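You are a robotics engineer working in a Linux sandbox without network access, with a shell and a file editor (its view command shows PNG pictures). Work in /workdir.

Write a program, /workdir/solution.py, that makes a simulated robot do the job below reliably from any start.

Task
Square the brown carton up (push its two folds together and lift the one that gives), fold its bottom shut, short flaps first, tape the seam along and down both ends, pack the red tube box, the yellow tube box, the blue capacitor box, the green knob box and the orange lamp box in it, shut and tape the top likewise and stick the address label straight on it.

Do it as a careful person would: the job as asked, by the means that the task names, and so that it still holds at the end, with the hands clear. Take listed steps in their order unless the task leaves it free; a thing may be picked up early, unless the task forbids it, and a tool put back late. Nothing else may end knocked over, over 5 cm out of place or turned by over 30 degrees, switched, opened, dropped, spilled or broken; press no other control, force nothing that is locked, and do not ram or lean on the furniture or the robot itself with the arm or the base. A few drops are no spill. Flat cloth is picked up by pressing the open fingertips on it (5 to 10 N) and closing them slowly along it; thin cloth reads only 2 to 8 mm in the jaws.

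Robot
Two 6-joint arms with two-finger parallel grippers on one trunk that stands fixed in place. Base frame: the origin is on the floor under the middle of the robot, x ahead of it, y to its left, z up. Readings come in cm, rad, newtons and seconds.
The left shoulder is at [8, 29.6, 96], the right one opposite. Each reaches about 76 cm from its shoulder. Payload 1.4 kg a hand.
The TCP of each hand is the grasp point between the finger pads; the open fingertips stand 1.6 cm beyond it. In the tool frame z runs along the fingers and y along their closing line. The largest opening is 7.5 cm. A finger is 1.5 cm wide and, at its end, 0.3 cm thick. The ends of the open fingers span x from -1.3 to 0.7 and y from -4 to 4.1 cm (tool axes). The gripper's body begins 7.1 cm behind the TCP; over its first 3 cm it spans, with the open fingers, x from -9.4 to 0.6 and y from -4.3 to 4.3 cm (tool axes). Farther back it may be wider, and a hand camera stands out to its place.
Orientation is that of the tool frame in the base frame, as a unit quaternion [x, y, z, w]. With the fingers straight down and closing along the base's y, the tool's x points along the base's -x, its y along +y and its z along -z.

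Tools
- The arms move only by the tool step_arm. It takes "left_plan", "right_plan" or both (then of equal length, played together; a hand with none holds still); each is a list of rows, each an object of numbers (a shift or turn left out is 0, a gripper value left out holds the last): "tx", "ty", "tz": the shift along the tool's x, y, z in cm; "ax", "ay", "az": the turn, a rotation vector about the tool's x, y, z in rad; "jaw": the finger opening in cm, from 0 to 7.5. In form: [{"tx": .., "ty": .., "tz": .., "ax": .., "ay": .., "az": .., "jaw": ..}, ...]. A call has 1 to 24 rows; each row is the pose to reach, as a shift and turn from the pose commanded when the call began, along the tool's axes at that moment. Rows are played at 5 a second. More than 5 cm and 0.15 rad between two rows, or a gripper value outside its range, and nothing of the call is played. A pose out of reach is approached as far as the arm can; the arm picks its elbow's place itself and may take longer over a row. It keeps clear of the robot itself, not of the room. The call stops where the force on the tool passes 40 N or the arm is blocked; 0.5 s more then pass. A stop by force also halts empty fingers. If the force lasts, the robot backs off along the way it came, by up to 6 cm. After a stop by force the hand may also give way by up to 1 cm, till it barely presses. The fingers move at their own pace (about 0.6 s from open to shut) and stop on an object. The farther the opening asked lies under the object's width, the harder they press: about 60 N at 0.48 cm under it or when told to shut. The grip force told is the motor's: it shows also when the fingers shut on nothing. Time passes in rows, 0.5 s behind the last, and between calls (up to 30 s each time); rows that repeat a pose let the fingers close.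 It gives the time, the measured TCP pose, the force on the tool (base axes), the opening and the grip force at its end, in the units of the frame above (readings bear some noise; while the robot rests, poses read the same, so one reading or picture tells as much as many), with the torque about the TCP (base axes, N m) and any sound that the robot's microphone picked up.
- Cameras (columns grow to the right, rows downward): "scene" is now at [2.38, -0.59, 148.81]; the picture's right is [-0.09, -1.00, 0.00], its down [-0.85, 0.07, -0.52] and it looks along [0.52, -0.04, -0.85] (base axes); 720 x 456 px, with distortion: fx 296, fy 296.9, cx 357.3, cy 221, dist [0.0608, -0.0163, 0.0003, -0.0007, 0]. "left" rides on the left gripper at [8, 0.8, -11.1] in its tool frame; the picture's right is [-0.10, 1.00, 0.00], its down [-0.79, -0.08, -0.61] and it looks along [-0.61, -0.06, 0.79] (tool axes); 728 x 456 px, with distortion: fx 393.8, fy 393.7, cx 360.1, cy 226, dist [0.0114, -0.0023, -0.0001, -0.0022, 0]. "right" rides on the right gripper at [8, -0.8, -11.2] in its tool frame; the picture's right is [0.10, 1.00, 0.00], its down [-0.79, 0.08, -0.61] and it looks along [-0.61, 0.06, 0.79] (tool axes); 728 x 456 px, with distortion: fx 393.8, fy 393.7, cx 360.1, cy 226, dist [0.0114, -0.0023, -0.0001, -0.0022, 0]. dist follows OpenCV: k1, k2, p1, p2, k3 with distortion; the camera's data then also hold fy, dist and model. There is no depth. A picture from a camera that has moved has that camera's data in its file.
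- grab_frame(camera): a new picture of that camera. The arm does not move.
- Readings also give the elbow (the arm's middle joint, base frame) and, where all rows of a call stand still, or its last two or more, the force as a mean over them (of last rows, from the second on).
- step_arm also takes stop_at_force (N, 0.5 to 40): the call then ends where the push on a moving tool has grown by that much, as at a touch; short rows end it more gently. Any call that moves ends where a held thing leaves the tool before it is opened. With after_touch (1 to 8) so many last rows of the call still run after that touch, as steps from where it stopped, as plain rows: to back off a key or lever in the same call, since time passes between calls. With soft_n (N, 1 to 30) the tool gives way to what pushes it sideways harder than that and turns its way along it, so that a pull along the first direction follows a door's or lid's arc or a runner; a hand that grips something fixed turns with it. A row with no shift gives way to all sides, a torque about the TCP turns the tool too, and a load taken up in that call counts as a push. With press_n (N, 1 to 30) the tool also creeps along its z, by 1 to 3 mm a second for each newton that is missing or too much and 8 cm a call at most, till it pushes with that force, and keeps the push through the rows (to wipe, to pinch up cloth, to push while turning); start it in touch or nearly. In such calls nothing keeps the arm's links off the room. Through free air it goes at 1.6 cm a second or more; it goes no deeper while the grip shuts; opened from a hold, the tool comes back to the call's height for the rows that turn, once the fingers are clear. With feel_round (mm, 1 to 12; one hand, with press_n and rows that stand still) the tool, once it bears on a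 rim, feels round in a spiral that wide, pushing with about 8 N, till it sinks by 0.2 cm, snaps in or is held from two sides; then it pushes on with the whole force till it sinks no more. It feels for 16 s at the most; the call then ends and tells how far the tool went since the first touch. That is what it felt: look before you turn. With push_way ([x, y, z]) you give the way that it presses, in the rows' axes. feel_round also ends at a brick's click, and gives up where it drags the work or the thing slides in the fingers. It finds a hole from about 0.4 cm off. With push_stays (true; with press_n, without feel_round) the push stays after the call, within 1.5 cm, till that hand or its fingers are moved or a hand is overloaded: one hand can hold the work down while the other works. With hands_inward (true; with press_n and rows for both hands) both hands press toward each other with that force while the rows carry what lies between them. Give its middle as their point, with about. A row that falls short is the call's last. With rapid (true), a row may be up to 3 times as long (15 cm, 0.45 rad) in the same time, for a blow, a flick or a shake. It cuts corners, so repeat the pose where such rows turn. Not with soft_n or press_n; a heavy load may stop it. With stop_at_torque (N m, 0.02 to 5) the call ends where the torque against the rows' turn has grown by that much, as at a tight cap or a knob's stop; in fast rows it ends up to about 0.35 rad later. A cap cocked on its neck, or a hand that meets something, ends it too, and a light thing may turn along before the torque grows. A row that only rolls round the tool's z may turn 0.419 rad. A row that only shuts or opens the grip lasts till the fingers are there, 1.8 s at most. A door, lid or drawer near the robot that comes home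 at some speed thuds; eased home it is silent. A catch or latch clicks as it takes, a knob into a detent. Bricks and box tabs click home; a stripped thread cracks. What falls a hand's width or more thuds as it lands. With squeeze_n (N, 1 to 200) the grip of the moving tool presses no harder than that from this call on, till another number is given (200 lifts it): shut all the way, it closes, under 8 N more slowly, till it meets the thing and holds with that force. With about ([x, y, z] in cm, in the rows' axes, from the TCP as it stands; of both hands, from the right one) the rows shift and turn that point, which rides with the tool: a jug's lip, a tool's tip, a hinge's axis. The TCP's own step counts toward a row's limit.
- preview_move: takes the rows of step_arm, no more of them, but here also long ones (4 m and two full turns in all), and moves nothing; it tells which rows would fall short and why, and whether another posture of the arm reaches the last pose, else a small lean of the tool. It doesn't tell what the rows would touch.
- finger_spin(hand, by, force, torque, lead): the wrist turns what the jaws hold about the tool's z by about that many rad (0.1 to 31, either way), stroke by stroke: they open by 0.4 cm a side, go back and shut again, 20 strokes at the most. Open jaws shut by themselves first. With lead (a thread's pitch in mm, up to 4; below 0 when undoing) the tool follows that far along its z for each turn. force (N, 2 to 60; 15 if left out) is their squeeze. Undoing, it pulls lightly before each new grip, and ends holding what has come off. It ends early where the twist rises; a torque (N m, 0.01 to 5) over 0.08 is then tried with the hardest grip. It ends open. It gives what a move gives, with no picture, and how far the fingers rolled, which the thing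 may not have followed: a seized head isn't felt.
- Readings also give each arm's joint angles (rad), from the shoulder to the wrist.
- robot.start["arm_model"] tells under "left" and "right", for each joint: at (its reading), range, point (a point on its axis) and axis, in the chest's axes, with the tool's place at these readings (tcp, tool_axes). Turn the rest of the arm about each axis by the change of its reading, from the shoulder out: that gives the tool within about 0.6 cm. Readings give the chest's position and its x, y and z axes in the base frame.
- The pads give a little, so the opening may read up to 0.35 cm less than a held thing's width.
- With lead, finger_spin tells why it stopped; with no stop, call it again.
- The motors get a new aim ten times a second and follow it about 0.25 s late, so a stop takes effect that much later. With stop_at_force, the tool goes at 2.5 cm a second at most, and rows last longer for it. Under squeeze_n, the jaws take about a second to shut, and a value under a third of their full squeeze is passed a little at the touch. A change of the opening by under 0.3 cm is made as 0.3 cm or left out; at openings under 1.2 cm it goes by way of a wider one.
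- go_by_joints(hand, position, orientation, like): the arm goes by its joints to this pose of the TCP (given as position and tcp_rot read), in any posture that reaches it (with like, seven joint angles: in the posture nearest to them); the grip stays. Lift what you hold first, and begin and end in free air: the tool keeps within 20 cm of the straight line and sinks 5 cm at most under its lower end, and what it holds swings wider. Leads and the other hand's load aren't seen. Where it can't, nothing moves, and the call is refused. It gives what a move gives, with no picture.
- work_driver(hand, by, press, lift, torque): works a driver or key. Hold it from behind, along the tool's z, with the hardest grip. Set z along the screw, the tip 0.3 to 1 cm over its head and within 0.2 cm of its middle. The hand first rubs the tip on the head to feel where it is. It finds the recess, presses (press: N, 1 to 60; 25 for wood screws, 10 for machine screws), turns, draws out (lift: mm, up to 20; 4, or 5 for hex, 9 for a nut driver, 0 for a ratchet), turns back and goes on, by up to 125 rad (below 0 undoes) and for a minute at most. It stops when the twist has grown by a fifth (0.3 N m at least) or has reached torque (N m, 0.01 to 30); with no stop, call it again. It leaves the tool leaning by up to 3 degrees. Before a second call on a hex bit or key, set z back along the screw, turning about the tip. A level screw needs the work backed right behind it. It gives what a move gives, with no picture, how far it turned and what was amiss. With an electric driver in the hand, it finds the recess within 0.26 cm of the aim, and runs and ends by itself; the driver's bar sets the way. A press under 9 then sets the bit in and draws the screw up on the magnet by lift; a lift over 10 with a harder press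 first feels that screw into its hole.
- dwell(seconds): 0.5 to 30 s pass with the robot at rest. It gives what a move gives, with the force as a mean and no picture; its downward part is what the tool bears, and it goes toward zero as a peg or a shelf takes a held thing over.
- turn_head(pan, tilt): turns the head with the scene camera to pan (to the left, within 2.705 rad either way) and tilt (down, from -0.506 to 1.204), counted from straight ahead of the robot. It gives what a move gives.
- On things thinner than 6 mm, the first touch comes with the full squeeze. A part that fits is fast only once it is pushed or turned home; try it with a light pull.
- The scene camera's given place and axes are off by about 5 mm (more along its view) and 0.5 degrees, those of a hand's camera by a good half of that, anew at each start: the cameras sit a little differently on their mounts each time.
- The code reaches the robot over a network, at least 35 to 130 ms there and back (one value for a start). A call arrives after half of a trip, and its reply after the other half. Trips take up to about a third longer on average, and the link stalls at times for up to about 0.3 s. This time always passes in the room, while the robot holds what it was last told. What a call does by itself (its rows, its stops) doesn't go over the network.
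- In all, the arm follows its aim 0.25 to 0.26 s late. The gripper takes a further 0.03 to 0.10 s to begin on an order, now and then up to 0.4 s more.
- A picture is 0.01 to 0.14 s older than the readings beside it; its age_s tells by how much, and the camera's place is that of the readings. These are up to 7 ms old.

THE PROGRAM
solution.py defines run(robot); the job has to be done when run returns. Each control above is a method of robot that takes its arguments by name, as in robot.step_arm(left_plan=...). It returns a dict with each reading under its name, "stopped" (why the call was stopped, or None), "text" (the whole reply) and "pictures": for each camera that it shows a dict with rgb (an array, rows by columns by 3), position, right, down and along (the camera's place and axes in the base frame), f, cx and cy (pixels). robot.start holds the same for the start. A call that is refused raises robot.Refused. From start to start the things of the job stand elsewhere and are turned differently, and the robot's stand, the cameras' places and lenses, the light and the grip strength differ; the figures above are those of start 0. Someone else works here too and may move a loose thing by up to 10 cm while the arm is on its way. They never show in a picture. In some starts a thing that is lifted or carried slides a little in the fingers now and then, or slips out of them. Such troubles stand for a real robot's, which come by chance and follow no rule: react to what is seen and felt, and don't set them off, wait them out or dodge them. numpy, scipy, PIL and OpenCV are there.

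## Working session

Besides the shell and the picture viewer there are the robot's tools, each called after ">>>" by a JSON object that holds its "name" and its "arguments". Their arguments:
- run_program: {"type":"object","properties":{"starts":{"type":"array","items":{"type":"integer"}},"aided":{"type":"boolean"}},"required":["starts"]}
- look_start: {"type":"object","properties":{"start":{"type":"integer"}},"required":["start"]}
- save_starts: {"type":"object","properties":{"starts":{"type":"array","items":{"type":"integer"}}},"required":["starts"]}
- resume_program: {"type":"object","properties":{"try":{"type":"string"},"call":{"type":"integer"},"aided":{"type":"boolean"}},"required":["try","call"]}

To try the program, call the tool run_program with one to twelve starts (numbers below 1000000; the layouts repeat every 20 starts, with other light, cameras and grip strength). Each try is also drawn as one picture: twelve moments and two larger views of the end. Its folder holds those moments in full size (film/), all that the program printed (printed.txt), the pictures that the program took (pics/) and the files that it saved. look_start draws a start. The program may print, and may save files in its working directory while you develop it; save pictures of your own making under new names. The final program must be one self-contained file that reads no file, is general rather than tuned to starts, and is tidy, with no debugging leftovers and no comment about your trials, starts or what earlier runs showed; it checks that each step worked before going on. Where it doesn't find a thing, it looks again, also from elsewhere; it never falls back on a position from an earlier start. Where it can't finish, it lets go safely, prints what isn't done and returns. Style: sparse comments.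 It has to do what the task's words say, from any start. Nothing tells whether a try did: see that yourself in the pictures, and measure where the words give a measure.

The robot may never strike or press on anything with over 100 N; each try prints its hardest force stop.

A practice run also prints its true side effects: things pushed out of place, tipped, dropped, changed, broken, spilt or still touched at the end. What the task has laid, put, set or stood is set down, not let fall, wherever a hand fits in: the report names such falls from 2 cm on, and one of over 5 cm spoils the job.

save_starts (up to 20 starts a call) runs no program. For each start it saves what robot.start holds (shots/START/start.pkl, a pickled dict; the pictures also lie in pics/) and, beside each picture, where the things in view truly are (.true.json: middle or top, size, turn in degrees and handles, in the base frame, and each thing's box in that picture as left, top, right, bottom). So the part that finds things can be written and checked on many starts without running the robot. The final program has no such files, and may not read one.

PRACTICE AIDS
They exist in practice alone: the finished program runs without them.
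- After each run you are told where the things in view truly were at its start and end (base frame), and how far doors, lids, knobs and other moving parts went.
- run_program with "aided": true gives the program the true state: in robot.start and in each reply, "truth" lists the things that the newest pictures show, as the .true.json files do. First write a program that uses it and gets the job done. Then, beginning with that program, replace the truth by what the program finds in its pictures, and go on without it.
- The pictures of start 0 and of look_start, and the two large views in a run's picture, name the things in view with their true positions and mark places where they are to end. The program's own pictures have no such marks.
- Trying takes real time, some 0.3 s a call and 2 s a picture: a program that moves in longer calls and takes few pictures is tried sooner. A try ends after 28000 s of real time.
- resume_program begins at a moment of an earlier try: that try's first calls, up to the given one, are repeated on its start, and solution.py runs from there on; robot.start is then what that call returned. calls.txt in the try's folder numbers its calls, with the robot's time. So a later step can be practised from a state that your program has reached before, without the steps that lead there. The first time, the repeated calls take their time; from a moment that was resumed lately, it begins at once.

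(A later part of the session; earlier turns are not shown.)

>>> {"name": "run_program", "arguments": {"starts": [1,2,4,5,6,7,8,9,13,14,15,16], "aided": true}}

```text
start 1: the program ran to its end; ended at 2209 s after 876 calls; force stops 0; side effects: none; picture: runs/079_start1/film.png
truly, at the start (base frame, cm): brown carton middle [41.3, -6.8, 74.2], turned -101.0 degrees; red tube box middle [28.0, 10.0, 76.0], turned -92.0 degrees; brown carton inside top [36.9, -5.9, 82.8], turned -101.0 degrees; yellow tube box middle [43.1, 30.4, 76.0], turned 98.0 degrees; blue capacitor box middle [50.7, 19.7, 75.5], turned 27.0 degrees; green knob box middle [39.7, 21.2, 75.6], turned 49.0 degrees; orange lamp box middle [26.7, -43.4, 75.5], turned -143.0 degrees; address label middle [62.4, 16.6, 81.5], turned -81.0 degrees; brown carton front bottom flap middle [32.1, -5.0, 74.2], turned to 0.0 degrees (shut 90.0, open 0.0); brown carton left bottom flap middle [33.1, -1.6, 74.9], turned to 0.0 degrees (shut 90.0, open 0.0); brown carton back bottom flap middle [28.8, -21.6, 75.2], turned to 0.0 degrees (shut 90.0, open 0.0); brown carton left wall middle [41.9, -3.3, 74.9], turned to 2.0 degrees (shut 90.0, open 0.0); brown carton back wall middle [38.0, -23.4, 75.2], turned to 178.0 degrees (shut 90.0, open 0.0); brown carton front top flap middle [50.5, -8.6, 74.2], turned to 0.0 degrees (shut 90.0, open 0.0); brown carton left top flap middle [50.8, -5.1, 74.9], turned to 0.0 degrees (shut 90.0, open 0.0); brown carton back top flap middle [47.2, -25.3, 75.2], turned to 0.0 degrees (shut 90.0, open 0.0)
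truly, at the end (base frame, cm): brown carton middle [49.7, -4.9, 79.2], turned -72.0 degrees; red tube box middle [43.4, -5.9, 76.7], turned -162.0 degrees; yellow tube box middle [36.2, -3.8, 76.7], turned -164.0 degrees; blue capacitor box middle [36.0, -2.5, 80.2], turned -164.0 degrees; green knob box middle [40.7, 2.6, 78.2], turned -156.0 degrees; orange lamp box middle [44.2, -8.9, 80.2], turned -163.0 degrees; address label middle [37.6, -9.3, 84.5], turned -162.0 degrees; brown carton right top flap middle [43.8, -15.4, 83.9], turned to 89.9 degrees (shut 90.0, open 0.0); brown carton back top flap middle [37.5, -9.5, 84.3], turned to 90.2 degrees (shut 90.0, open 0.0); roll of packing paper middle [64.0, 33.8, 89.0], turned -90.0 degrees; brown carton front top flap middle [45.6, -6.2, 84.3], turned to 90.1 degrees (shut 90.0, open 0.0); brown carton back wall middle [33.4, -10.8, 79.2], turned to 92.2 degrees (shut 90.0, open 0.0)
truly, parts that move: brown carton front bottom flap turns from 90 (shut) to 0 (open) degrees: 0 at the start, 0 to 90.3 on the way, 90 at the end; brown carton left bottom flap turns from 90 (shut) to 0 (open) degrees: 0 at the start, 0 to 120.8 on the way, 89.7 at the end; brown carton back bottom flap turns from 90 (shut) to 0 (open) degrees: 0 at the start, 0 to 90.3 on the way, 90 at the end; brown carton left wall turns from 90 (shut) to 0 (open) degrees: 2 at the start, 2 to 135 on the way, 87.8 at the end; brown carton back wall turns from 90 (shut) to 0 (open) degrees: 178 at the start, 45 to 178 on the way, 92.2 at the end; brown carton front top flap turns from 90 (shut) to 0 (open) degrees: 0 at the start, 0 to 90.3 on the way, 90.1 at the end; brown carton left top flap turns from 90 (shut) to 0 (open) degrees: 0 at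 the start, -0.4 to 102.7 on the way, 89.9 at the end; brown carton back top flap turns from 90 (shut) to 0 (open) degrees: 0 at the start, -0.2 to 90.3 on the way, 90.2 at the end
Done.

start 2: the program ran to its end; ended at 227 s after 93 calls; force stops 0; side effects: order green was dropped, not set down; green knob box was let fall 13 cm into its place; picture: runs/079_start2/film.png
truly, at the start (base frame, cm): brown carton middle [46.0, -6.7, 74.2], turned -81.0 degrees; red tube box middle [45.2, 11.1, 76.0], turned -90.0 degrees; brown carton inside top [41.6, -7.4, 82.8], turned -81.0 degrees; yellow tube box middle [40.9, 19.6, 76.0], turned -120.0 degrees; blue capacitor box middle [56.6, 12.5, 75.5], turned 115.0 degrees; green knob box middle [54.2, 26.8, 75.6], turned -38.0 degrees; orange lamp box middle [41.5, -45.8, 75.5], turned -160.0 degrees; address label middle [75.3, 12.4, 81.5], turned -79.0 degrees; brown carton front bottom flap middle [36.7, -8.1, 74.2], turned to 0.0 degrees (shut 90.0, open 0.0); brown carton left bottom flap middle [36.6, -4.6, 74.9], turned to 0.0 degrees (shut 90.0, open 0.0); brown carton back bottom flap middle [39.2, -24.9, 75.2], turned to 0.0 degrees (shut 90.0, open 0.0); brown carton left wall middle [45.5, -3.2, 74.9], turned to 2.0 degrees (shut 90.0, open 0.0); brown carton back wall middle [48.5, -23.5, 75.2], turned to 178.0 degrees (shut 90.0, open 0.0); brown carton left top flap middle [54.3, -1.9, 74.9], turned to 0.0 degrees (shut 90.0, open 0.0); brown carton front top flap middle [55.3, -5.3, 74.2], turned to 0.0 degrees (shut 90.0, open 0.0); brown carton back top flap middle [57.8, -22.1, 75.2], turned to 0.0 degrees (shut 90.0, open 0.0)
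truly, at the end (base frame, cm): red tube box middle [45.2, 11.1, 76.0], turned -90.0 degrees; brown carton inside top [41.6, -7.4, 82.8], turned -81.0 degrees; yellow tube box middle [40.9, 19.6, 76.0], turned -120.0 degrees; blue capacitor box middle [56.6, 12.5, 75.5], turned 115.0 degrees; green knob box middle [55.3, 35.0, 75.6], turned -28.0 degrees; orange lamp box middle [41.5, -45.8, 75.5], turned -160.0 degrees; address label middle [75.3, 12.4, 81.5], turned -79.0 degrees; brown carton back bottom flap middle [39.2, -24.9, 75.2], turned to 0.0 degrees (shut 90.0, open 0.0); brown carton back wall middle [48.5, -23.5, 75.2], turned to 178.0 degrees (shut 90.0, open 0.0)
truly, parts that move: brown carton front bottom flap turns from 90 (shut) to 0 (open) degrees: 0 at the start, 0 to 0 on the way, 0 at the end; brown carton left bottom flap turns from 90 (shut) to 0 (open) degrees: 0 at the start, 0 to 0 on the way, 0 at the end; brown carton back bottom flap turns from 90 (shut) to 0 (open) degrees: 0 at the start, 0 to 0 on the way, 0 at the end; brown carton left wall turns from 90 (shut) to 0 (open) degrees: 2 at the start, 2 to 2 on the way, 2 at the end; brown carton back wall turns from 90 (shut) to 0 (open) degrees: 178 at the start, 178 to 178 on the way, 178 at the end; brown carton left top flap turns from 90 (shut) to 0 (open) degrees: 0 at the start, 0 to 0 on the way, 0 at the end; brown carton front top flap turns from 90 (shut) to 0 (open) degrees: 0 at the start, 0 to 0 on the way, 0 at the end; brown carton back top flap turns from 90 (shut) to 0 (open) degrees: 0 at the start, 0 to 0 on the way, 0 at the end
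Trying again: stopped in row 12 (left hand): the held thing left the tool; the commanded pose is now the measured one
Trying again: the green box slipped out
EXC

start 4: the program ran to its end; ended at 2283 s after 916 calls; force stops 0; side effects: none; picture: runs/079_start4/film.png
truly, at the start (base frame, cm): brown carton middle [42.2, 0.0, 74.2], turned -80.0 degrees; red tube box middle [38.9, 40.1, 76.0], turned -30.0 degrees; brown carton inside top [37.8, -0.8, 82.8], turned -80.0 degrees; yellow tube box middle [27.9, 19.7, 76.0], turned 112.0 degrees; blue capacitor box middle [43.2, 20.3, 75.5], turned -82.0 degrees; green knob box middle [49.2, 37.0, 75.6], turned -79.0 degrees; orange lamp box middle [28.5, -38.6, 75.5], turned 166.0 degrees; address label middle [64.6, 17.5, 81.5], turned -59.0 degrees; red tape gun middle [43.4, -43.3, 76.9], turned 10.0 degrees; brown carton left bottom flap middle [32.7, 1.9, 74.9], turned to 0.0 degrees (shut 90.0, open 0.0); brown carton left wall middle [41.6, 3.4, 74.9], turned to 2.0 degrees (shut 90.0, open 0.0); brown carton front bottom flap middle [32.9, -1.6, 74.2], turned to 0.0 degrees (shut 90.0, open 0.0); brown carton left top flap middle [50.5, 4.9, 74.9], turned to 0.0 degrees (shut 90.0, open 0.0); brown carton right bottom flap middle [36.7, -21.7, 74.5], turned to -0.0 degrees (shut 90.0, open 0.0); brown carton front top flap middle [51.4, 1.5, 74.2], turned to 0.0 degrees (shut 90.0, open 0.0); brown carton back bottom flap middle [35.7, -18.3, 75.2], turned to 0.0 degrees (shut 90.0, open 0.0)
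truly, at the end (base frame, cm): brown carton middle [51.5, -5.6, 79.2], turned -73.0 degrees; red tube box middle [44.1, -3.2, 76.7], turned 18.0 degrees; yellow tube box middle [38.5, -5.3, 76.8], turned -161.0 degrees; blue capacitor box middle [44.8, -3.7, 80.2], turned 19.0 degrees; green knob box middle [39.9, -8.0, 80.1], turned 19.0 degrees; orange lamp box middle [47.0, -12.4, 76.2], turned -162.0 degrees; address label middle [39.2, -9.5, 84.5], turned -163.0 degrees; brown carton right top flap middle [45.5, -16.1, 83.9], turned to 89.9 degrees (shut 90.0, open 0.0); brown carton back top flap middle [39.3, -10.1, 84.3], turned to 90.1 degrees (shut 90.0, open 0.0); roll of packing paper middle [64.0, 38.8, 89.0], turned -90.0 degrees; brown carton front top flap middle [47.4, -6.9, 84.3], turned to 90.1 degrees (shut 90.0, open 0.0)
truly, parts that move: brown carton left bottom flap turns from 90 (shut) to 0 (open) degrees: 0 at the start, 0 to 117.8 on the way, 89.7 at the end; brown carton left wall turns from 90 (shut) to 0 (open) degrees: 2 at the start, 2 to 135 on the way, 87.8 at the end; brown carton front bottom flap turns from 90 (shut) to 0 (open) degrees: 0 at the start, -0.3 to 90.3 on the way, 90 at the end; brown carton left top flap turns from 90 (shut) to 0 (open) degrees: 0 at the start, -0.4 to 96.5 on the way, 89.9 at the end; brown carton right bottom flap turns from 90 (shut) to 0 (open) degrees: -0 at the start, -0 to 116.6 on the way, 89.7 at the end; brown carton front top flap turns from 90 (shut) to 0 (open) degrees: 0 at the start, -1.2 to 90.3 on the way, 90.1 at the end; brown carton back bottom flap turns from 90 (shut) to 0 (open) degrees: 0 at the start, 0 to 90.3 on the way, 90 at the end; brown carton back wall turns from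 90 (shut) to 0 (open) degrees: 178 at the start, 45 to 178 on the way, 92.2 at the end
Done.

start 5: the program ran to its end; ended at 1273 s after 485 calls; force stops 0; side effects: red tube box was let fall 3 cm into its place; picture: runs/079_start5/film.png
truly, at the start (base frame, cm): brown carton middle [42.5, -5.5, 74.2], turned -101.0 degrees; red tube box middle [44.7, 11.7, 76.0], turned -92.0 degrees; brown carton inside top [38.1, -4.6, 82.8], turned -101.0 degrees; yellow tube box middle [35.1, 29.2, 76.0], turned 103.0 degrees; blue capacitor box middle [63.8, 2.7, 75.5], turned -81.0 degrees; green knob box middle [48.4, 18.5, 75.6], turned -82.0 degrees; orange lamp box middle [39.8, -39.3, 75.5], turned 164.0 degrees; address label middle [61.7, 16.6, 81.5], turned -75.0 degrees; brown carton front bottom flap middle [33.3, -3.7, 74.2], turned to 0.0 degrees (shut 90.0, open 0.0); brown carton left bottom flap middle [34.4, -0.3, 74.9], turned to 0.0 degrees (shut 90.0, open 0.0); brown carton back bottom flap middle [30.0, -20.3, 75.2], turned to 0.0 degrees (shut 90.0, open 0.0); brown carton left wall middle [43.2, -2.0, 74.9], turned to 2.0 degrees (shut 90.0, open 0.0); brown carton back wall middle [39.2, -22.2, 75.2], turned to 178.0 degrees (shut 90.0, open 0.0); brown carton front top flap middle [51.7, -7.3, 74.2], turned to 0.0 degrees (shut 90.0, open 0.0); brown carton left top flap middle [52.0, -3.8, 74.9], turned to 0.0 degrees (shut 90.0, open 0.0); brown carton back top flap middle [48.4, -24.0, 75.2], turned to 0.0 degrees (shut 90.0, open 0.0)
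truly, at the end (base frame, cm): brown carton middle [30.8, 0.0, 79.2], turned 90.0 degrees; red tube box middle [53.7, 37.1, 76.0], turned -91.0 degrees; yellow tube box middle [28.5, 36.6, 76.0], turned 179.0 degrees; blue capacitor box middle [55.8, 28.3, 75.5], turned -91.0 degrees; green knob box middle [29.4, 24.4, 75.6], turned 179.0 degrees; orange lamp box middle [28.6, -54.5, 75.5], turned -1.0 degrees; address label middle [61.7, 16.6, 81.5], turned -75.0 degrees; brown carton left top flap middle [39.5, -11.9, 88.2], turned to 0.1 degrees (shut 90.0, open 0.0); brown carton right top flap middle [39.5, 12.5, 88.2], turned to -0.0 degrees (shut 90.0, open 0.0); brown carton front top flap middle [30.9, 0.0, 88.6], turned to 0.5 degrees (shut 90.0, open 0.0); brown carton left wall middle [39.5, -11.9, 79.2], turned to 87.8 degrees (shut 90.0, open 0.0); brown carton right wall middle [39.5, 12.5, 79.2], turned to 87.8 degrees (shut 90.0, open 0.0); brown carton back top flap middle [48.1, 0.6, 88.6], turned to 1.3 degrees (shut 90.0, open 0.0); roll of packing paper middle [69.0, 33.8, 89.0], turned -90.0 degrees
truly, parts that move: brown carton front bottom flap turns from 90 (shut) to 0 (open) degrees: 0 at the start, 0 to 90.3 on the way, 90.2 at the end; brown carton left bottom flap turns from 90 (shut) to 0 (open) degrees: 0 at the start, 0 to 118.2 on the way, 89.9 at the end; brown carton back bottom flap turns from 90 (shut) to 0 (open) degrees: 0 at the start, 0 to 90.3 on the way, 90.2 at the end; brown carton left wall turns from 90 (shut) to 0 (open) degrees: 2 at the start, 2 to 135 on the way, 87.8 at the end; brown carton back wall turns from 90 (shut) to 0 (open) degrees: 178 at the start, 45 to 178 on the way, 92.2 at the end; brown carton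 front top flap turns from 90 (shut) to 0 (open) degrees: 0 at the start, 0 to 2 on the way, 0.5 at the end; brown carton left top flap turns from 90 (shut) to 0 (open) degrees: 0 at the start, 0 to 0.1 on the way, 0.1 at the end; brown carton back top flap turns from 90 (shut) to 0 (open) degrees: 0 at the start, 0 to 1.3 on the way, 1.3 at the end
Trying again: stopped in row 8 (left hand): the held thing left the tool; the commanded pose is now the measured one
Stopped: the red box slipped out

start 6: the program ran to its end; ended at 2216 s after 863 calls; force stops 0; side effects: none; picture: runs/079_start6/film.png
truly, at the start (base frame, cm): brown carton middle [45.8, 0.7, 74.2], turned -105.0 degrees; red tube box middle [35.5, 19.1, 76.0], turned -89.0 degrees; brown carton inside top [41.5, 1.9, 82.8], turned -105.0 degrees; yellow tube box middle [47.4, 36.8, 76.0], turned -165.0 degrees; blue capacitor box middle [47.9, 21.6, 75.5], turned -124.0 degrees; green knob box middle [30.3, 31.7, 75.6], turned 20.0 degrees; orange lamp box middle [36.0, -36.1, 75.5], turned -138.0 degrees; address label middle [69.3, 23.1, 81.5], turned -86.0 degrees; brown carton back bottom flap middle [32.4, -13.3, 75.2], turned to 0.0 degrees (shut 90.0, open 0.0); brown carton left bottom flap middle [38.0, 6.4, 74.9], turned to 0.0 degrees (shut 90.0, open 0.0); brown carton front bottom flap middle [36.7, 3.1, 74.2], turned to 0.0 degrees (shut 90.0, open 0.0); brown carton back wall middle [41.4, -15.7, 75.2], turned to 178.0 degrees (shut 90.0, open 0.0); brown carton left wall middle [46.7, 4.1, 74.9], turned to 2.0 degrees (shut 90.0, open 0.0); brown carton back top flap middle [50.5, -18.1, 75.2], turned to 0.0 degrees (shut 90.0, open 0.0); brown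 carton front top flap middle [54.8, -1.7, 74.2], turned to 0.0 degrees (shut 90.0, open 0.0); brown carton left top flap middle [55.4, 1.8, 74.9], turned to 0.0 degrees (shut 90.0, open 0.0)
truly, at the end (base frame, cm): brown carton middle [49.7, 1.3, 79.2], turned -67.0 degrees; red tube box middle [42.6, 3.4, 76.7], turned 25.0 degrees; brown carton inside top [41.7, -2.0, 74.8], turned -67.0 degrees; yellow tube box middle [37.0, 0.7, 76.7], turned -155.0 degrees; blue capacitor box middle [42.2, 4.4, 80.2], turned 22.0 degrees; green knob box middle [37.1, 1.1, 80.3], turned -157.0 degrees; orange lamp box middle [45.8, -5.7, 76.2], turned -158.0 degrees; address label middle [38.3, -3.3, 84.5], turned -158.0 degrees; brown carton right top flap middle [44.7, -8.9, 83.9], turned to 89.9 degrees (shut 90.0, open 0.0); brown carton left top flap middle [38.3, 5.4, 83.9], turned to 89.9 degrees (shut 90.0, open 0.0); brown carton back top flap middle [37.4, -3.1, 84.3], turned to 90.2 degrees (shut 90.0, open 0.0); brown carton left wall middle [36.8, 9.5, 79.2], turned to 92.1 degrees (shut 90.0, open 0.0); red tape gun middle [49.2, -38.3, 76.9], turned 10.0 degrees
truly, parts that move: brown carton back bottom flap turns from 90 (shut) to 0 (open) degrees: 0 at the start, 0 to 90.3 on the way, 90 at the end; brown carton left bottom flap turns from 90 (shut) to 0 (open) degrees: 0 at the start, 0 to 118.7 on the way, 89.7 at the end; brown carton front bottom flap turns from 90 (shut) to 0 (open) degrees: 0 at the start, -0.8 to 90.3 on the way, 90 at the end; brown carton back wall turns from 90 (shut) to 0 (open) degrees: 178 at the start, 45 to 178 on the way, 87.9 at the end; brown carton left wall turns from 90 (shut) to 0 (open) degrees: 2 at the start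, 2 to 135 on the way, 92.1 at the end; brown carton back top flap turns from 90 (shut) to 0 (open) degrees: 0 at the start, -1 to 90.3 on the way, 90.2 at the end; brown carton front top flap turns from 90 (shut) to 0 (open) degrees: 0 at the start, 0 to 90.3 on the way, 90.1 at the end; brown carton left top flap turns from 90 (shut) to 0 (open) degrees: 0 at the start, 0 to 96.6 on the way, 89.9 at the end
Done.

start 7: the program ran to its end; ended at 2336 s after 902 calls; force stops 0; side effects: none; picture: runs/079_start7/film.png
truly, at the start (base frame, cm): brown carton middle [39.8, -6.1, 74.2], turned -4.0 degrees; red tube box middle [52.2, 20.2, 76.0], turned -85.0 degrees; brown carton inside top [39.5, -10.6, 82.8], turned -4.0 degrees; yellow tube box middle [39.6, 21.1, 76.0], turned -142.0 degrees; blue capacitor box middle [51.1, 12.8, 75.5], turned -87.0 degrees; green knob box middle [36.3, 35.8, 75.6], turned 76.0 degrees; orange lamp box middle [40.0, -27.8, 75.5], turned 156.0 degrees; address label middle [62.3, 16.4, 81.5], turned -95.0 degrees; brown carton left bottom flap middle [35.6, -14.8, 74.9], turned to 0.0 degrees (shut 90.0, open 0.0); brown carton left wall middle [36.3, -5.9, 74.9], turned to 2.0 degrees (shut 90.0, open 0.0); brown carton front bottom flap middle [39.1, -15.5, 74.2], turned to 0.0 degrees (shut 90.0, open 0.0); brown carton left top flap middle [37.0, 3.1, 74.9], turned to 0.0 degrees (shut 90.0, open 0.0); brown carton front top flap middle [40.5, 3.2, 74.2], turned to 0.0 degrees (shut 90.0, open 0.0); brown carton back bottom flap middle [56.0, -16.8, 75.2], turned to 0.0 degrees (shut 90.0, open 0.0); brown carton back wall middle [56.8, -7.4, 75.2], turned to 178.0 degrees (shut 90.0, open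 0.0); brown carton back top flap middle [57.5, 1.9, 75.2], turned to 0.0 degrees (shut 90.0, open 0.0)
truly, at the end (base frame, cm): brown carton middle [50.9, -4.4, 79.2], turned -67.0 degrees; red tube box middle [43.7, -2.0, 76.7], turned 24.0 degrees; yellow tube box middle [37.6, -3.3, 76.7], turned 23.0 degrees; blue capacitor box middle [43.5, -1.9, 80.2], turned 24.0 degrees; green knob box middle [37.9, -4.4, 80.3], turned -158.0 degrees; orange lamp box middle [47.4, -11.3, 76.2], turned 22.0 degrees; address label middle [39.7, -8.9, 84.5], turned -157.0 degrees; brown carton right top flap middle [46.0, -14.7, 83.9], turned to 89.9 degrees (shut 90.0, open 0.0); brown carton back top flap middle [38.6, -8.8, 84.3], turned to 90.1 degrees (shut 90.0, open 0.0); brown carton front top flap middle [46.9, -6.1, 84.3], turned to 90.1 degrees (shut 90.0, open 0.0); brown carton back wall middle [34.7, -10.5, 79.2], turned to 87.9 degrees (shut 90.0, open 0.0); brown carton left top flap middle [39.6, -0.3, 83.9], turned to 89.9 degrees (shut 90.0, open 0.0)
truly, parts that move: brown carton left bottom flap turns from 90 (shut) to 0 (open) degrees: 0 at the start, 0 to 119.2 on the way, 89.7 at the end; brown carton left wall turns from 90 (shut) to 0 (open) degrees: 2 at the start, 2 to 135 on the way, 92.1 at the end; brown carton front bottom flap turns from 90 (shut) to 0 (open) degrees: 0 at the start, -1.5 to 90.3 on the way, 90 at the end; brown carton left top flap turns from 90 (shut) to 0 (open) degrees: 0 at the start, 0 to 102.7 on the way, 89.9 at the end; brown carton front top flap turns from 90 (shut) to 0 (open) degrees: 0 at the start, -5.4 to 90.3 on the way, 90.1 at the end; brown carton back bottom flap turns from 90 (shut) to 0 (open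) degrees: 0 at the start, 0 to 90.3 on the way, 90 at the end; brown carton back wall turns from 90 (shut) to 0 (open) degrees: 178 at the start, 45 to 178 on the way, 87.9 at the end; brown carton back top flap turns from 90 (shut) to 0 (open) degrees: 0 at the start, -0.9 to 90.3 on the way, 90.1 at the end
Done.

start 8: the program ran to its end; ended at 2324 s after 922 calls; force stops 0; side effects: none; picture: runs/079_start8/film.png
truly, at the start (base frame, cm): brown carton middle [27.7, -4.7, 74.2], turned -96.0 degrees; red tube box middle [19.4, 22.0, 76.0], turned -164.0 degrees; brown carton inside top [23.3, -4.2, 82.8], turned -96.0 degrees; yellow tube box middle [40.4, 16.0, 76.0], turned -150.0 degrees; blue capacitor box middle [47.4, -2.1, 75.5], turned 1.0 degrees; green knob box middle [40.2, 27.1, 75.6], turned -119.0 degrees; orange lamp box middle [22.1, -46.2, 75.5], turned -176.0 degrees; address label middle [52.5, 18.1, 81.5], turned -98.0 degrees; brown carton back wall middle [25.9, -21.6, 75.2], turned to 178.0 degrees (shut 90.0, open 0.0); brown carton back top flap middle [35.3, -22.6, 75.2], turned to 0.0 degrees (shut 90.0, open 0.0); brown carton front top flap middle [37.0, -5.7, 74.2], turned to 0.0 degrees (shut 90.0, open 0.0); brown carton left wall middle [28.1, -1.2, 74.9], turned to 2.0 degrees (shut 90.0, open 0.0); brown carton left top flap middle [37.0, -2.1, 74.9], turned to 0.0 degrees (shut 90.0, open 0.0); brown carton left bottom flap middle [19.1, -0.3, 74.9], turned to 0.0 degrees (shut 90.0, open 0.0); brown carton back bottom flap middle [16.6, -20.6, 75.2], turned to 0.0 degrees (shut 90.0, open 0.0); brown carton front bottom flap middle [18.4, -3.7, 74.2], turned to 0.0 degrees (shut 90.0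, open 0.0)
truly, at the end (base frame, cm): brown carton middle [49.5, -1.5, 79.2], turned -71.0 degrees; red tube box middle [43.0, -0.6, 76.7], turned 19.0 degrees; yellow tube box middle [37.2, -2.6, 76.7], turned 20.0 degrees; blue capacitor box middle [42.6, 1.0, 80.2], turned -160.0 degrees; green knob box middle [36.6, -1.2, 80.3], turned 21.0 degrees; orange lamp box middle [46.4, -8.6, 76.2], turned -160.0 degrees; address label middle [38.0, -5.4, 84.5], turned -161.0 degrees; roll of packing paper middle [54.0, 33.8, 89.0], turned -90.0 degrees; brown carton right top flap middle [43.9, -12.1, 83.9], turned to 89.9 degrees (shut 90.0, open 0.0); brown carton back top flap middle [37.5, -6.4, 84.3], turned to 90.1 degrees (shut 90.0, open 0.0); brown carton right wall middle [45.5, -16.2, 79.2], turned to 87.8 degrees (shut 90.0, open 0.0); brown carton front top flap middle [45.5, -2.9, 84.3], turned to 90.0 degrees (shut 90.0, open 0.0); brown carton left top flap middle [39.0, 2.8, 83.9], turned to 89.9 degrees (shut 90.0, open 0.0); brown carton back wall middle [33.4, -7.8, 79.2], turned to 92.2 degrees (shut 90.0, open 0.0)
truly, parts that move: brown carton back wall turns from 90 (shut) to 0 (open) degrees: 178 at the start, 45 to 178 on the way, 92.2 at the end; brown carton back top flap turns from 90 (shut) to 0 (open) degrees: 0 at the start, -4.2 to 90.3 on the way, 90.1 at the end; brown carton front top flap turns from 90 (shut) to 0 (open) degrees: 0 at the start, -6.4 to 90.3 on the way, 90 at the end; brown carton left wall turns from 90 (shut) to 0 (open) degrees: 2 at the start, 2 to 135 on the way, 87.8 at the end; brown carton left top flap turns from 90 (shut) to 0 (open) degrees: 0 at the start, -0.4 to 103 on the way, 89.9 at the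 end; brown carton left bottom flap turns from 90 (shut) to 0 (open) degrees: 0 at the start, 0 to 122.5 on the way, 89.7 at the end; brown carton back bottom flap turns from 90 (shut) to 0 (open) degrees: 0 at the start, -1.5 to 90.3 on the way, 90 at the end; brown carton front bottom flap turns from 90 (shut) to 0 (open) degrees: 0 at the start, -1.5 to 90.3 on the way, 90 at the end
Done.

start 9: the program ran to its end; ended at 2226 s after 881 calls; force stops 0; side effects: none; picture: runs/079_start9/film.png
truly, at the start (base frame, cm): brown carton middle [44.0, -0.7, 74.2], turned -81.0 degrees; red tube box middle [38.7, 35.5, 76.0], turned -96.0 degrees; brown carton inside top [39.6, -1.3, 82.8], turned -81.0 degrees; yellow tube box middle [37.4, 23.4, 76.0], turned -35.0 degrees; blue capacitor box middle [58.9, 16.3, 75.5], turned 76.0 degrees; green knob box middle [51.2, 34.8, 75.6], turned -71.0 degrees; orange lamp box middle [41.0, -36.7, 75.5], turned -180.0 degrees; address label middle [69.5, 18.6, 81.5], turned -98.0 degrees; brown carton left wall middle [43.4, 2.8, 74.9], turned to 2.0 degrees (shut 90.0, open 0.0); brown carton left bottom flap middle [34.5, 1.5, 74.9], turned to 0.0 degrees (shut 90.0, open 0.0); brown carton right bottom flap middle [38.2, -22.3, 74.5], turned to -0.0 degrees (shut 90.0, open 0.0); brown carton left top flap middle [52.3, 4.2, 74.9], turned to 0.0 degrees (shut 90.0, open 0.0); brown carton front bottom flap middle [34.7, -2.1, 74.2], turned to 0.0 degrees (shut 90.0, open 0.0); brown carton back bottom flap middle [37.3, -18.9, 75.2], turned to 0.0 degrees (shut 90.0, open 0.0); red tape gun middle [53.4, -43.3, 76.9], turned 10.0 degrees; brown carton front top flap middle [53.2, 0.8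, 74.2], turned to 0.0 degrees (shut 90.0, open 0.0)
truly, at the end (base frame, cm): brown carton middle [49.4, 0.7, 79.2], turned -72.0 degrees; red tube box middle [42.0, 3.2, 76.7], turned 21.0 degrees; brown carton inside top [41.2, -1.9, 74.8], turned -72.0 degrees; yellow tube box middle [36.9, -0.9, 76.7], turned 18.0 degrees; blue capacitor box middle [41.9, 4.5, 80.2], turned -160.0 degrees; green knob box middle [36.5, 1.3, 80.3], turned 19.0 degrees; orange lamp box middle [44.9, -5.9, 76.2], turned -161.0 degrees; address label middle [38.0, -3.8, 84.5], turned -162.0 degrees; brown carton right top flap middle [43.5, -9.7, 83.9], turned to 89.9 degrees (shut 90.0, open 0.0); brown carton back top flap middle [37.2, -3.8, 84.3], turned to 90.2 degrees (shut 90.0, open 0.0); brown carton left top flap middle [39.0, 5.3, 83.9], turned to 89.9 degrees (shut 90.0, open 0.0); brown carton left wall middle [37.5, 9.4, 79.2], turned to 87.8 degrees (shut 90.0, open 0.0)
truly, parts that move: brown carton left wall turns from 90 (shut) to 0 (open) degrees: 2 at the start, 2 to 135 on the way, 87.8 at the end; brown carton left bottom flap turns from 90 (shut) to 0 (open) degrees: 0 at the start, 0 to 118 on the way, 89.7 at the end; brown carton right bottom flap turns from 90 (shut) to 0 (open) degrees: -0 at the start, -0 to 118.3 on the way, 89.7 at the end; brown carton left top flap turns from 90 (shut) to 0 (open) degrees: 0 at the start, 0 to 102.8 on the way, 89.9 at the end; brown carton front bottom flap turns from 90 (shut) to 0 (open) degrees: 0 at the start, -1.5 to 90.3 on the way, 90 at the end; brown carton back bottom flap turns from 90 (shut) to 0 (open) degrees: 0 at the start, 0 to 90.3 on the way, 90 at the end; brown carton front top flap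 turns from 90 (shut) to 0 (open) degrees: 0 at the start, -5.4 to 90.3 on the way, 90.1 at the end; brown carton right wall turns from 90 (shut) to 0 (open) degrees: 2 at the start, 2 to 93.2 on the way, 87.8 at the end
Trying again: the fingers missed the orange box
Done.

start 13: the program ran to its end; ended at 2070 s after 830 calls; force stops 0; side effects: order carton back is still touched; picture: runs/079_start13/film.png
truly, at the start (base frame, cm): brown carton middle [37.8, -2.9, 74.2], turned -84.0 degrees; red tube box middle [30.0, 17.6, 76.0], turned 88.0 degrees; brown carton inside top [33.3, -3.4, 82.8], turned -84.0 degrees; yellow tube box middle [35.9, 30.7, 76.0], turned -95.0 degrees; blue capacitor box middle [31.1, 38.9, 75.5], turned -30.0 degrees; green knob box middle [48.5, 19.4, 75.6], turned 7.0 degrees; orange lamp box middle [27.5, -36.8, 75.5], turned -152.0 degrees; address label middle [59.5, 25.1, 81.5], turned -115.0 degrees; brown carton front bottom flap middle [28.4, -3.9, 74.2], turned to 0.0 degrees (shut 90.0, open 0.0); brown carton left bottom flap middle [28.5, -0.4, 74.9], turned to 0.0 degrees (shut 90.0, open 0.0); brown carton left wall middle [37.4, 0.6, 74.9], turned to 2.0 degrees (shut 90.0, open 0.0); brown carton back bottom flap middle [30.3, -20.8, 75.2], turned to 0.0 degrees (shut 90.0, open 0.0); brown carton back wall middle [39.6, -19.8, 75.2], turned to 178.0 degrees (shut 90.0, open 0.0); brown carton front top flap middle [47.1, -1.9, 74.2], turned to 0.0 degrees (shut 90.0, open 0.0); brown carton left top flap middle [46.3, 1.5, 74.9], turned to 0.0 degrees (shut 90.0, open 0.0); brown carton back top flap middle [48.9, -18.8, 75.2], turned to 0.0 degrees (shut 90.0, open 0.0)
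truly, at the end (base frame, cm): brown carton middle [36.8, -15.5, 79.2], turned -50.0 degrees; red tube box middle [30.7, -17.8, 76.6], turned 38.0 degrees; yellow tube box middle [24.9, -20.2, 76.8], turned 41.0 degrees; blue capacitor box middle [29.6, -16.4, 80.2], turned 41.0 degrees; green knob box middle [26.3, -22.2, 80.2], turned -138.0 degrees; orange lamp box middle [30.7, -26.7, 76.2], turned -140.0 degrees; address label middle [33.5, 2.6, 81.5], turned -158.0 degrees; brown carton right top flap middle [35.2, -27.4, 83.9], turned to 89.7 degrees (shut 90.0, open 0.0); brown carton back top flap middle [27.1, -24.3, 84.3], turned to 90.0 degrees (shut 90.0, open 0.0); brown carton front top flap middle [33.4, -18.3, 84.3], turned to 90.0 degrees (shut 90.0, open 0.0); brown carton left top flap middle [25.4, -15.1, 83.9], turned to 89.7 degrees (shut 90.0, open 0.0); brown carton right wall middle [38.0, -30.7, 79.2], turned to 88.0 degrees (shut 90.0, open 0.0); roll of packing paper middle [64.0, 38.8, 89.0], turned -90.0 degrees; brown carton back wall middle [23.8, -27.0, 79.3], turned to 92.0 degrees (shut 90.0, open 0.0)
truly, parts that move: brown carton front bottom flap turns from 90 (shut) to 0 (open) degrees: 0 at the start, -0.2 to 90.3 on the way, 89.9 at the end; brown carton left bottom flap turns from 90 (shut) to 0 (open) degrees: 0 at the start, 0 to 119.6 on the way, 89.7 at the end; brown carton left wall turns from 90 (shut) to 0 (open) degrees: 2 at the start, 2 to 135 on the way, 88 at the end; brown carton back bottom flap turns from 90 (shut) to 0 (open) degrees: 0 at the start, 0 to 90.3 on the way, 90 at the end; brown carton back wall turns from 90 (shut) to 0 (open) degrees: 178 at the start, 45 to 178 on the way, 92 at the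 end; brown carton front top flap turns from 90 (shut) to 0 (open) degrees: 0 at the start, 0 to 90.3 on the way, 90 at the end; brown carton left top flap turns from 90 (shut) to 0 (open) degrees: 0 at the start, 0 to 102.6 on the way, 89.7 at the end; brown carton back top flap turns from 90 (shut) to 0 (open) degrees: 0 at the start, -1.9 to 90.3 on the way, 90 at the end
Stopped: the label is not straight on the carton

start 14: the program ran to its end; ended at 2387 s after 915 calls; force stops 0; side effects: none; picture: runs/079_start14/film.png
truly, at the start (base frame, cm): brown carton middle [44.0, -5.7, 74.2], turned -90.0 degrees; red tube box middle [32.7, 13.3, 76.0], turned -71.0 degrees; brown carton inside top [39.5, -5.7, 82.8], turned -90.0 degrees; yellow tube box middle [33.9, 22.8, 76.0], turned -108.0 degrees; blue capacitor box middle [54.8, 12.5, 75.5], turned -1.0 degrees; green knob box middle [48.7, 29.9, 75.6], turned -57.0 degrees; orange lamp box middle [33.5, -41.7, 75.5], turned -170.0 degrees; address label middle [63.5, 15.8, 81.5], turned -90.0 degrees; brown carton front bottom flap middle [34.6, -5.7, 74.2], turned to 0.0 degrees (shut 90.0, open 0.0); brown carton left bottom flap middle [35.0, -2.2, 74.9], turned to 0.0 degrees (shut 90.0, open 0.0); brown carton back bottom flap middle [34.6, -22.7, 75.2], turned to 0.0 degrees (shut 90.0, open 0.0); brown carton left wall middle [44.0, -2.2, 74.9], turned to 2.0 degrees (shut 90.0, open 0.0); brown carton back wall middle [44.0, -22.7, 75.2], turned to 178.0 degrees (shut 90.0, open 0.0); brown carton front top flap middle [53.4, -5.7, 74.2], turned to 0.0 degrees (shut 90.0, open 0.0); brown carton left top flap middle [53.0, -2.2, 74.9], turned to 0.0 degrees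 (shut 90.0, open 0.0); brown carton back top flap middle [53.4, -22.7, 75.2], turned to 0.0 degrees (shut 90.0, open 0.0)
truly, at the end (base frame, cm): brown carton middle [52.6, -5.0, 79.2], turned -73.0 degrees; red tube box middle [45.6, -1.6, 76.7], turned 21.0 degrees; yellow tube box middle [41.2, -6.7, 76.7], turned 18.0 degrees; blue capacitor box middle [45.1, -0.9, 80.2], turned -159.0 degrees; green knob box middle [39.7, -3.7, 80.3], turned 19.0 degrees; orange lamp box middle [48.0, -11.5, 76.2], turned -162.0 degrees; address label middle [40.9, -9.0, 84.5], turned -162.0 degrees; brown carton right top flap middle [46.6, -15.4, 83.9], turned to 89.9 degrees (shut 90.0, open 0.0); brown carton back top flap middle [40.3, -9.4, 84.3], turned to 90.2 degrees (shut 90.0, open 0.0); brown carton front top flap middle [48.5, -6.2, 84.3], turned to 90.1 degrees (shut 90.0, open 0.0); brown carton back wall middle [36.2, -10.7, 79.2], turned to 92.2 degrees (shut 90.0, open 0.0)
truly, parts that move: brown carton front bottom flap turns from 90 (shut) to 0 (open) degrees: 0 at the start, 0 to 90.3 on the way, 90 at the end; brown carton left bottom flap turns from 90 (shut) to 0 (open) degrees: 0 at the start, 0 to 120.1 on the way, 89.7 at the end; brown carton back bottom flap turns from 90 (shut) to 0 (open) degrees: 0 at the start, 0 to 90.3 on the way, 90 at the end; brown carton left wall turns from 90 (shut) to 0 (open) degrees: 2 at the start, 2 to 135 on the way, 87.8 at the end; brown carton back wall turns from 90 (shut) to 0 (open) degrees: 178 at the start, 45 to 178 on the way, 92.2 at the end; brown carton front top flap turns from 90 (shut) to 0 (open) degrees: 0 at the start, -5.7 to 90.3 on the way, 90.1 at the end; brown carton left top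 flap turns from 90 (shut) to 0 (open) degrees: 0 at the start, 0 to 102.8 on the way, 89.9 at the end; brown carton back top flap turns from 90 (shut) to 0 (open) degrees: 0 at the start, -0.7 to 90.3 on the way, 90.2 at the end
Done.

start 15: the program ran to its end; ended at 2295 s after 889 calls; force stops 0; side effects: none; picture: runs/079_start15/film.png
truly, at the start (base frame, cm): brown carton middle [31.9, -5.7, 74.2], turned -96.0 degrees; red tube box middle [28.7, 11.5, 76.0], turned 86.0 degrees; brown carton inside top [27.4, -5.2, 82.8], turned -96.0 degrees; yellow tube box middle [24.4, 23.5, 76.0], turned -107.0 degrees; blue capacitor box middle [51.3, -7.0, 75.5], turned 157.0 degrees; green knob box middle [41.8, 19.9, 75.6], turned -126.0 degrees; orange lamp box middle [26.5, -46.9, 75.5], turned -166.0 degrees; address label middle [53.4, 13.5, 81.5], turned -76.0 degrees; brown carton left wall middle [32.2, -2.2, 74.9], turned to 2.0 degrees (shut 90.0, open 0.0); brown carton back wall middle [30.1, -22.6, 75.2], turned to 178.0 degrees (shut 90.0, open 0.0); brown carton front top flap middle [41.2, -6.7, 74.2], turned to 0.0 degrees (shut 90.0, open 0.0); brown carton front bottom flap middle [22.5, -4.7, 74.2], turned to 0.0 degrees (shut 90.0, open 0.0); brown carton left top flap middle [41.2, -3.2, 74.9], turned to 0.0 degrees (shut 90.0, open 0.0); brown carton left bottom flap middle [23.3, -1.2, 74.9], turned to 0.0 degrees (shut 90.0, open 0.0); brown carton back top flap middle [39.4, -23.6, 75.2], turned to 0.0 degrees (shut 90.0, open 0.0); brown carton back bottom flap middle [20.7, -21.6, 75.2], turned to 0.0 degrees (shut 90.0, open 0.0)
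truly, at the end (base frame, cm): brown carton middle [49.6, -12.1, 79.2], turned -68.0 degrees; red tube box middle [42.5, -9.6, 76.7], turned -151.0 degrees; brown carton inside top [41.6, -15.4, 74.8], turned -68.0 degrees; yellow tube box middle [39.0, -15.2, 76.6], turned -157.0 degrees; blue capacitor box middle [46.3, -20.1, 76.2], turned 23.0 degrees; green knob box middle [42.4, -10.5, 80.3], turned 24.0 degrees; orange lamp box middle [45.9, -19.0, 79.2], turned -156.0 degrees; address label middle [37.5, -18.0, 84.5], turned -150.0 degrees; brown carton right top flap middle [44.6, -22.8, 83.9], turned to 89.9 degrees (shut 90.0, open 0.0); brown carton back top flap middle [37.6, -17.3, 84.3], turned to 90.1 degrees (shut 90.0, open 0.0); brown carton front top flap middle [45.6, -13.8, 84.3], turned to 90.1 degrees (shut 90.0, open 0.0); roll of packing paper middle [59.0, 33.8, 89.0], turned -90.0 degrees; brown carton back wall middle [33.6, -18.9, 79.2], turned to 90.7 degrees (shut 90.0, open 0.0); brown carton left top flap middle [38.7, -8.2, 83.9], turned to 89.9 degrees (shut 90.0, open 0.0); brown carton right bottom flap middle [44.6, -22.8, 74.5], turned to 89.7 degrees (shut 90.0, open 0.0); red tape gun middle [38.4, -48.4, 76.9], turned 10.0 degrees
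truly, parts that move: brown carton left wall turns from 90 (shut) to 0 (open) degrees: 2 at the start, 2 to 135 on the way, 89.3 at the end; brown carton back wall turns from 90 (shut) to 0 (open) degrees: 178 at the start, 45 to 178 on the way, 90.7 at the end; brown carton front top flap turns from 90 (shut) to 0 (open) degrees: 0 at the start, -6.8 to 90.3 on the way, 90.1 at the end; brown carton front bottom flap turns from 90 (shut) to 0 (open) degrees: 0 at the start, -0.7 to 90.3 on the way, 90 at the end; brown carton left top flap turns from 90 (shut) to 0 (open) degrees: 0 at the start, 0 to 102.8 on the way, 89.9 at the end; brown carton left bottom flap turns from 90 (shut) to 0 (open) degrees: 0 at the start, 0 to 117.4 on the way, 89.7 at the end; brown carton back top flap turns from 90 (shut) to 0 (open) degrees: 0 at the start, 0 to 90.3 on the way, 90.1 at the end; brown carton back bottom flap turns from 90 (shut) to 0 (open) degrees: 0 at the start, 0 to 90.3 on the way, 90 at the end
Stopped: the label is not straight on the carton

start 16: the program ran to its end; ended at 2231 s after 874 calls; force stops 0; side effects: none; picture: runs/079_start16/film.png
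truly, at the start (base frame, cm): brown carton middle [39.0, 9.3, 74.2], turned -90.0 degrees; red tube box middle [26.3, 29.0, 76.0], turned -93.0 degrees; brown carton inside top [34.5, 9.3, 82.8], turned -90.0 degrees; yellow tube box middle [35.8, 44.0, 76.0], turned -143.0 degrees; blue capacitor box middle [49.3, 29.0, 75.5], turned 168.0 degrees; green knob box middle [25.6, 42.0, 75.6], turned 84.0 degrees; orange lamp box middle [28.5, -26.7, 75.5], turned -170.0 degrees; address label middle [58.5, 30.8, 81.5], turned -90.0 degrees; brown carton back bottom flap middle [29.6, -7.7, 75.2], turned to 0.0 degrees (shut 90.0, open 0.0); brown carton front bottom flap middle [29.6, 9.3, 74.2], turned to 0.0 degrees (shut 90.0, open 0.0); brown carton back wall middle [39.0, -7.7, 75.2], turned to 178.0 degrees (shut 90.0, open 0.0); brown carton left bottom flap middle [30.0, 12.8, 74.9], turned to 0.0 degrees (shut 90.0, open 0.0); brown carton left wall middle [39.0, 12.8, 74.9], turned to 2.0 degrees (shut 90.0, open 0.0); brown carton back top flap middle [48.4, -7.7, 75.2], turned to 0.0 degrees (shut 90.0, open 0.0); brown carton front top flap middle [48.4, 9.3, 74.2], turned to 0.0 degrees (shut 90.0, open 0.0); brown carton left top flap middle [48.0, 12.8, 74.9], turned to 0.0 degrees (shut 90.0, open 0.0)
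truly, at the end (base frame, cm): brown carton middle [50.6, 2.1, 79.2], turned -68.0 degrees; red tube box middle [46.6, 3.5, 76.7], turned 21.0 degrees; yellow tube box middle [38.0, 1.8, 76.8], turned 24.0 degrees; blue capacitor box middle [41.0, 4.0, 77.0], turned 112.0 degrees; green knob box middle [39.2, -1.7, 80.1], turned -155.0 degrees; orange lamp box middle [46.9, -5.5, 76.2], turned -164.0 degrees; address label middle [39.7, -2.2, 84.5], turned -157.0 degrees; brown carton right top flap middle [45.5, -8.5, 83.9], turned to 89.9 degrees (shut 90.0, open 0.0); red tape gun middle [43.3, -33.7, 76.9], turned 9.0 degrees; brown carton left top flap middle [39.7, 6.1, 83.9], turned to 89.9 degrees (shut 90.0, open 0.0); brown carton back top flap middle [38.6, -2.8, 84.3], turned to 90.2 degrees (shut 90.0, open 0.0); brown carton left wall middle [38.0, 10.1, 79.2], turned to 89.8 degrees (shut 90.0, open 0.0)
truly, parts that move: brown carton back bottom flap turns from 90 (shut) to 0 (open) degrees: 0 at the start, 0 to 90.3 on the way, 90 at the end; brown carton front bottom flap turns from 90 (shut) to 0 (open) degrees: 0 at the start, -0.6 to 90.3 on the way, 90 at the end; brown carton back wall turns from 90 (shut) to 0 (open) degrees: 178 at the start, 45 to 178 on the way, 90.2 at the end; brown carton left bottom flap turns from 90 (shut) to 0 (open) degrees: 0 at the start, 0 to 118.5 on the way, 89.7 at the end; brown carton left wall turns from 90 (shut) to 0 (open) degrees: 2 at the start, 2 to 135 on the way, 89.8 at the end; brown carton back top flap turns from 90 (shut) to 0 (open) degrees: 0 at the start, -1.7 to 90.3 on the way, 90.2 at the end; brown carton front top flap turns from 90 (shut) to 0 (open) degrees: 0 at the start, -0.4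 to 90.3 on the way, 90.1 at the end; brown carton left top flap turns from 90 (shut) to 0 (open) degrees: 0 at the start, 0 to 94.4 on the way, 89.9 at the end
Done.
```

```bash
cd /workdir; for s in 2 5; do echo "== $s"; tail -n 32 runs/079_start$s/log.txt | cut -c1-200; done
```

```text
== 2
#88 REALIGN tried/recover/realign:417 [-0.1  1.8  0.1  0.  -0.8 -0. ] [0. 0. 0. 0. 0. 0.]
#93   carton flat 2 [45.8 -6.9  9. ] moved [ 0.1  0.1 -0.9] 0.91  bbf=0 bw=178 rbf=-0 rw=2
Traceback (most recent call last):
  File "solution.py", line 1915, in run
    script(JOB)
    ~~~~~~^^^^^
  File "solution.py", line 1926, in script
    for what, step in job.steps()[first:last]: step()
                                               ~~~~^^
  File "solution.py", line 1872, in w
    r = old(self, *a, **k)
  File "solution.py", line 1152, in square_up
    self.attempt(self.lay_out)
    ~~~~~~~~~~~~^^^^^^^^^^^^^^
  File "solution.py", line 919, in attempt
    if not any(self.tried(action, *args) for _ in range(3)):
           ~~~^^^^^^^^^^^^^^^^^^^^^^^^^^^^^^^^^^^^^^^^^^^^^
  File "solution.py", line 919, in <genexpr>
    if not any(self.tried(action, *args) for _ in range(3)):
               ~~~~~~~~~~^^^^^^^^^^^^^^^
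  File "solution.py", line 908, in tried
    action(*args)
    ~~~~~~^^^^^^^
  File "solution.py", line 1072, in lay_out
    self.make_room([carton.block for carton in way[len(way) // 4::3] + [goal]] + [block(x, y - 31, 0, 7, 9)])
    ~~~~~~~~~~~~~~^^^^^^^^^^^^^^^^^^^^^^^^^^^^^^^^^^^^^^^^^^^^^^^^^^^^^^^^^^^^^^^^^^^^^^^^^^^^^^^^^^^^^^^^^^^
  File "solution.py", line 1424, in make_room
    box = self.room[name]
          ~~~~~~~~~^^^^^^
KeyError: 'green'

END #93 t=227 real 211
== 5
#360   carton inverted 0 [  38.8    0.2 -155.7] moved [-0.7  0.2  8.3] 0.74 err [-0.3  0.6 -0.7] z 92.1 tilt 90 bbf=90 bw=92 fbf=90 lbf=90 rbf=90 rtf=-0 rw=88
#360 t=927 slide
#371   carton inverted 0 [40.4 -1.9 19.6] moved [1.9 1.1 0.6] 0.76 err [-0.2  0.6 -1.4] z 92.1 tilt 90 bbf=90 bw=92 fbf=90 lbf=90 ltf=0 rbf=90 rw=88
#371 t=965 strip 8.3
#383   gun right [ 47.4 -50.5  54.2] 0.59 err [-0.4 -0.6  0.  -0.8] tilt 0
#393   grip [-7.6 -2.8 -1.2] turn [ 0. -1.  0.] 1.00 err [-0.5 -0.1  0.5] [-12.6  -2.7  -0.4] w 2.18
#398   roller [ -0.4 -13.1  -1.5] aim [-13.4  -1.5] f [  1.  -8. -11.]  rip, rip w 2.18
#400   roller [ -0.5 -10.6   1.4] aim [-10.3   1.2] f [4. 1. 9.]  rip w 2.18
#402   roller [-0.3  0.3  1.4] aim [0.  1.2] f [-4. -6.  4.]  rip, rip, rip w 2.18
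#408   roller [  0.1 -10.6  11.9] aim [-10  12] f [ -6.  -0. -13.]  rip, snap w 2.18
#423   carton inverted 0 [40.4 -2.1 20.7] moved [-0.  -0.2  1. ] 0.75 err [-0.1  0.4 -0.3] z 92.1 tilt 90 bbf=90 bw=92 fbf=90 lbf=90 lw=88 rbf=90 rw=88
#423 t=1086 stand_upright
#423 t=1086 slide
#435   carton inverted 0 [37.9  0.4  2. ] moved [-2.1  0.4  2. ] 0.85 err [-0.1  0.7 -0. ] z 92.1 tilt 90 bbf=90 bw=92 fbf=90 lbf=90 lw=88 rbf=90 rtf=-0 rw=88
#435 t=1123 tumble lying 0 -90
#450   carton lying 0 [39.8 -0.3  2.6] moved [-0.2 -0.3  2.6] 0.82 err [0.  0.2 0.3] z 91.5 tilt 180 fbf=90 ftf=0 lbf=90 ltf=0 lw=88 rbf=90 rtf=-0 rw=88
#450   carton inverted 0 [43.4  0.1  2.6] moved [ 5.4 -0.2  0.7] 0.76 err [8.  0.8 0.6] z 82.9 tilt 180 fbf=90 ftf=0 lbf=90 ltf=0 lw=88 rbf=90 rtf=-0 rw=88
#450 t=1181 tumble upright 4 -90
#463   carton upright 4 [39.4  0.1  0.3] moved [-0.6  0.1  0.3] 0.76 err [-0.   0.1  0.3] z 79.2 tilt 90 btf=1 ftf=0 ltf=0 lw=88 rtf=-0 rw=88
#463   carton lying 0 [35.8  0.1  0.7] moved [-4.   0.4 -1.9] 0.83 err [5.  0.1 0.7] z 79.2 tilt 90 btf=1 ftf=0 ltf=0 lw=88 rtf=-0 rw=88
#463 t=1238 pack
#463 t=1238 pack_box red
#467   red left [55.3 37.6 -0. ] 0.71 err [-0.   0.2  0.   1. ] tilt 0
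#473 STOP tried/pack_box/pick:1354 stopped in row 8 (left hand): the held thing left the tool; the commanded pose is now the measured one | [-0.2 -0.1 -0.2] [ 0.3 -0.7  0. ]
#473 PRINT Trying again: stopped in row 8 (left hand): the held thing left the tool; the commanded pose is now the measured one
#473 t=1255 recover
#480 PRINT Stopped: the red box slipped out
script:1926 | pack:1480 | tried:912 | recover:891 | set_down:1399 | release:1358
#481 pic scene bbf=90 btf=1 bw=92 ltf=0 rbf=90 rtf=-0 rw=88
#481 t=1264 recover
#482 REALIGN give_up/recover/realign:417 [-0.1  2.7  0.3 -2.  -1.4 -0.5] [0. 0. 0. 0. 0. 0.]
END #485 t=1272 real 1283
```

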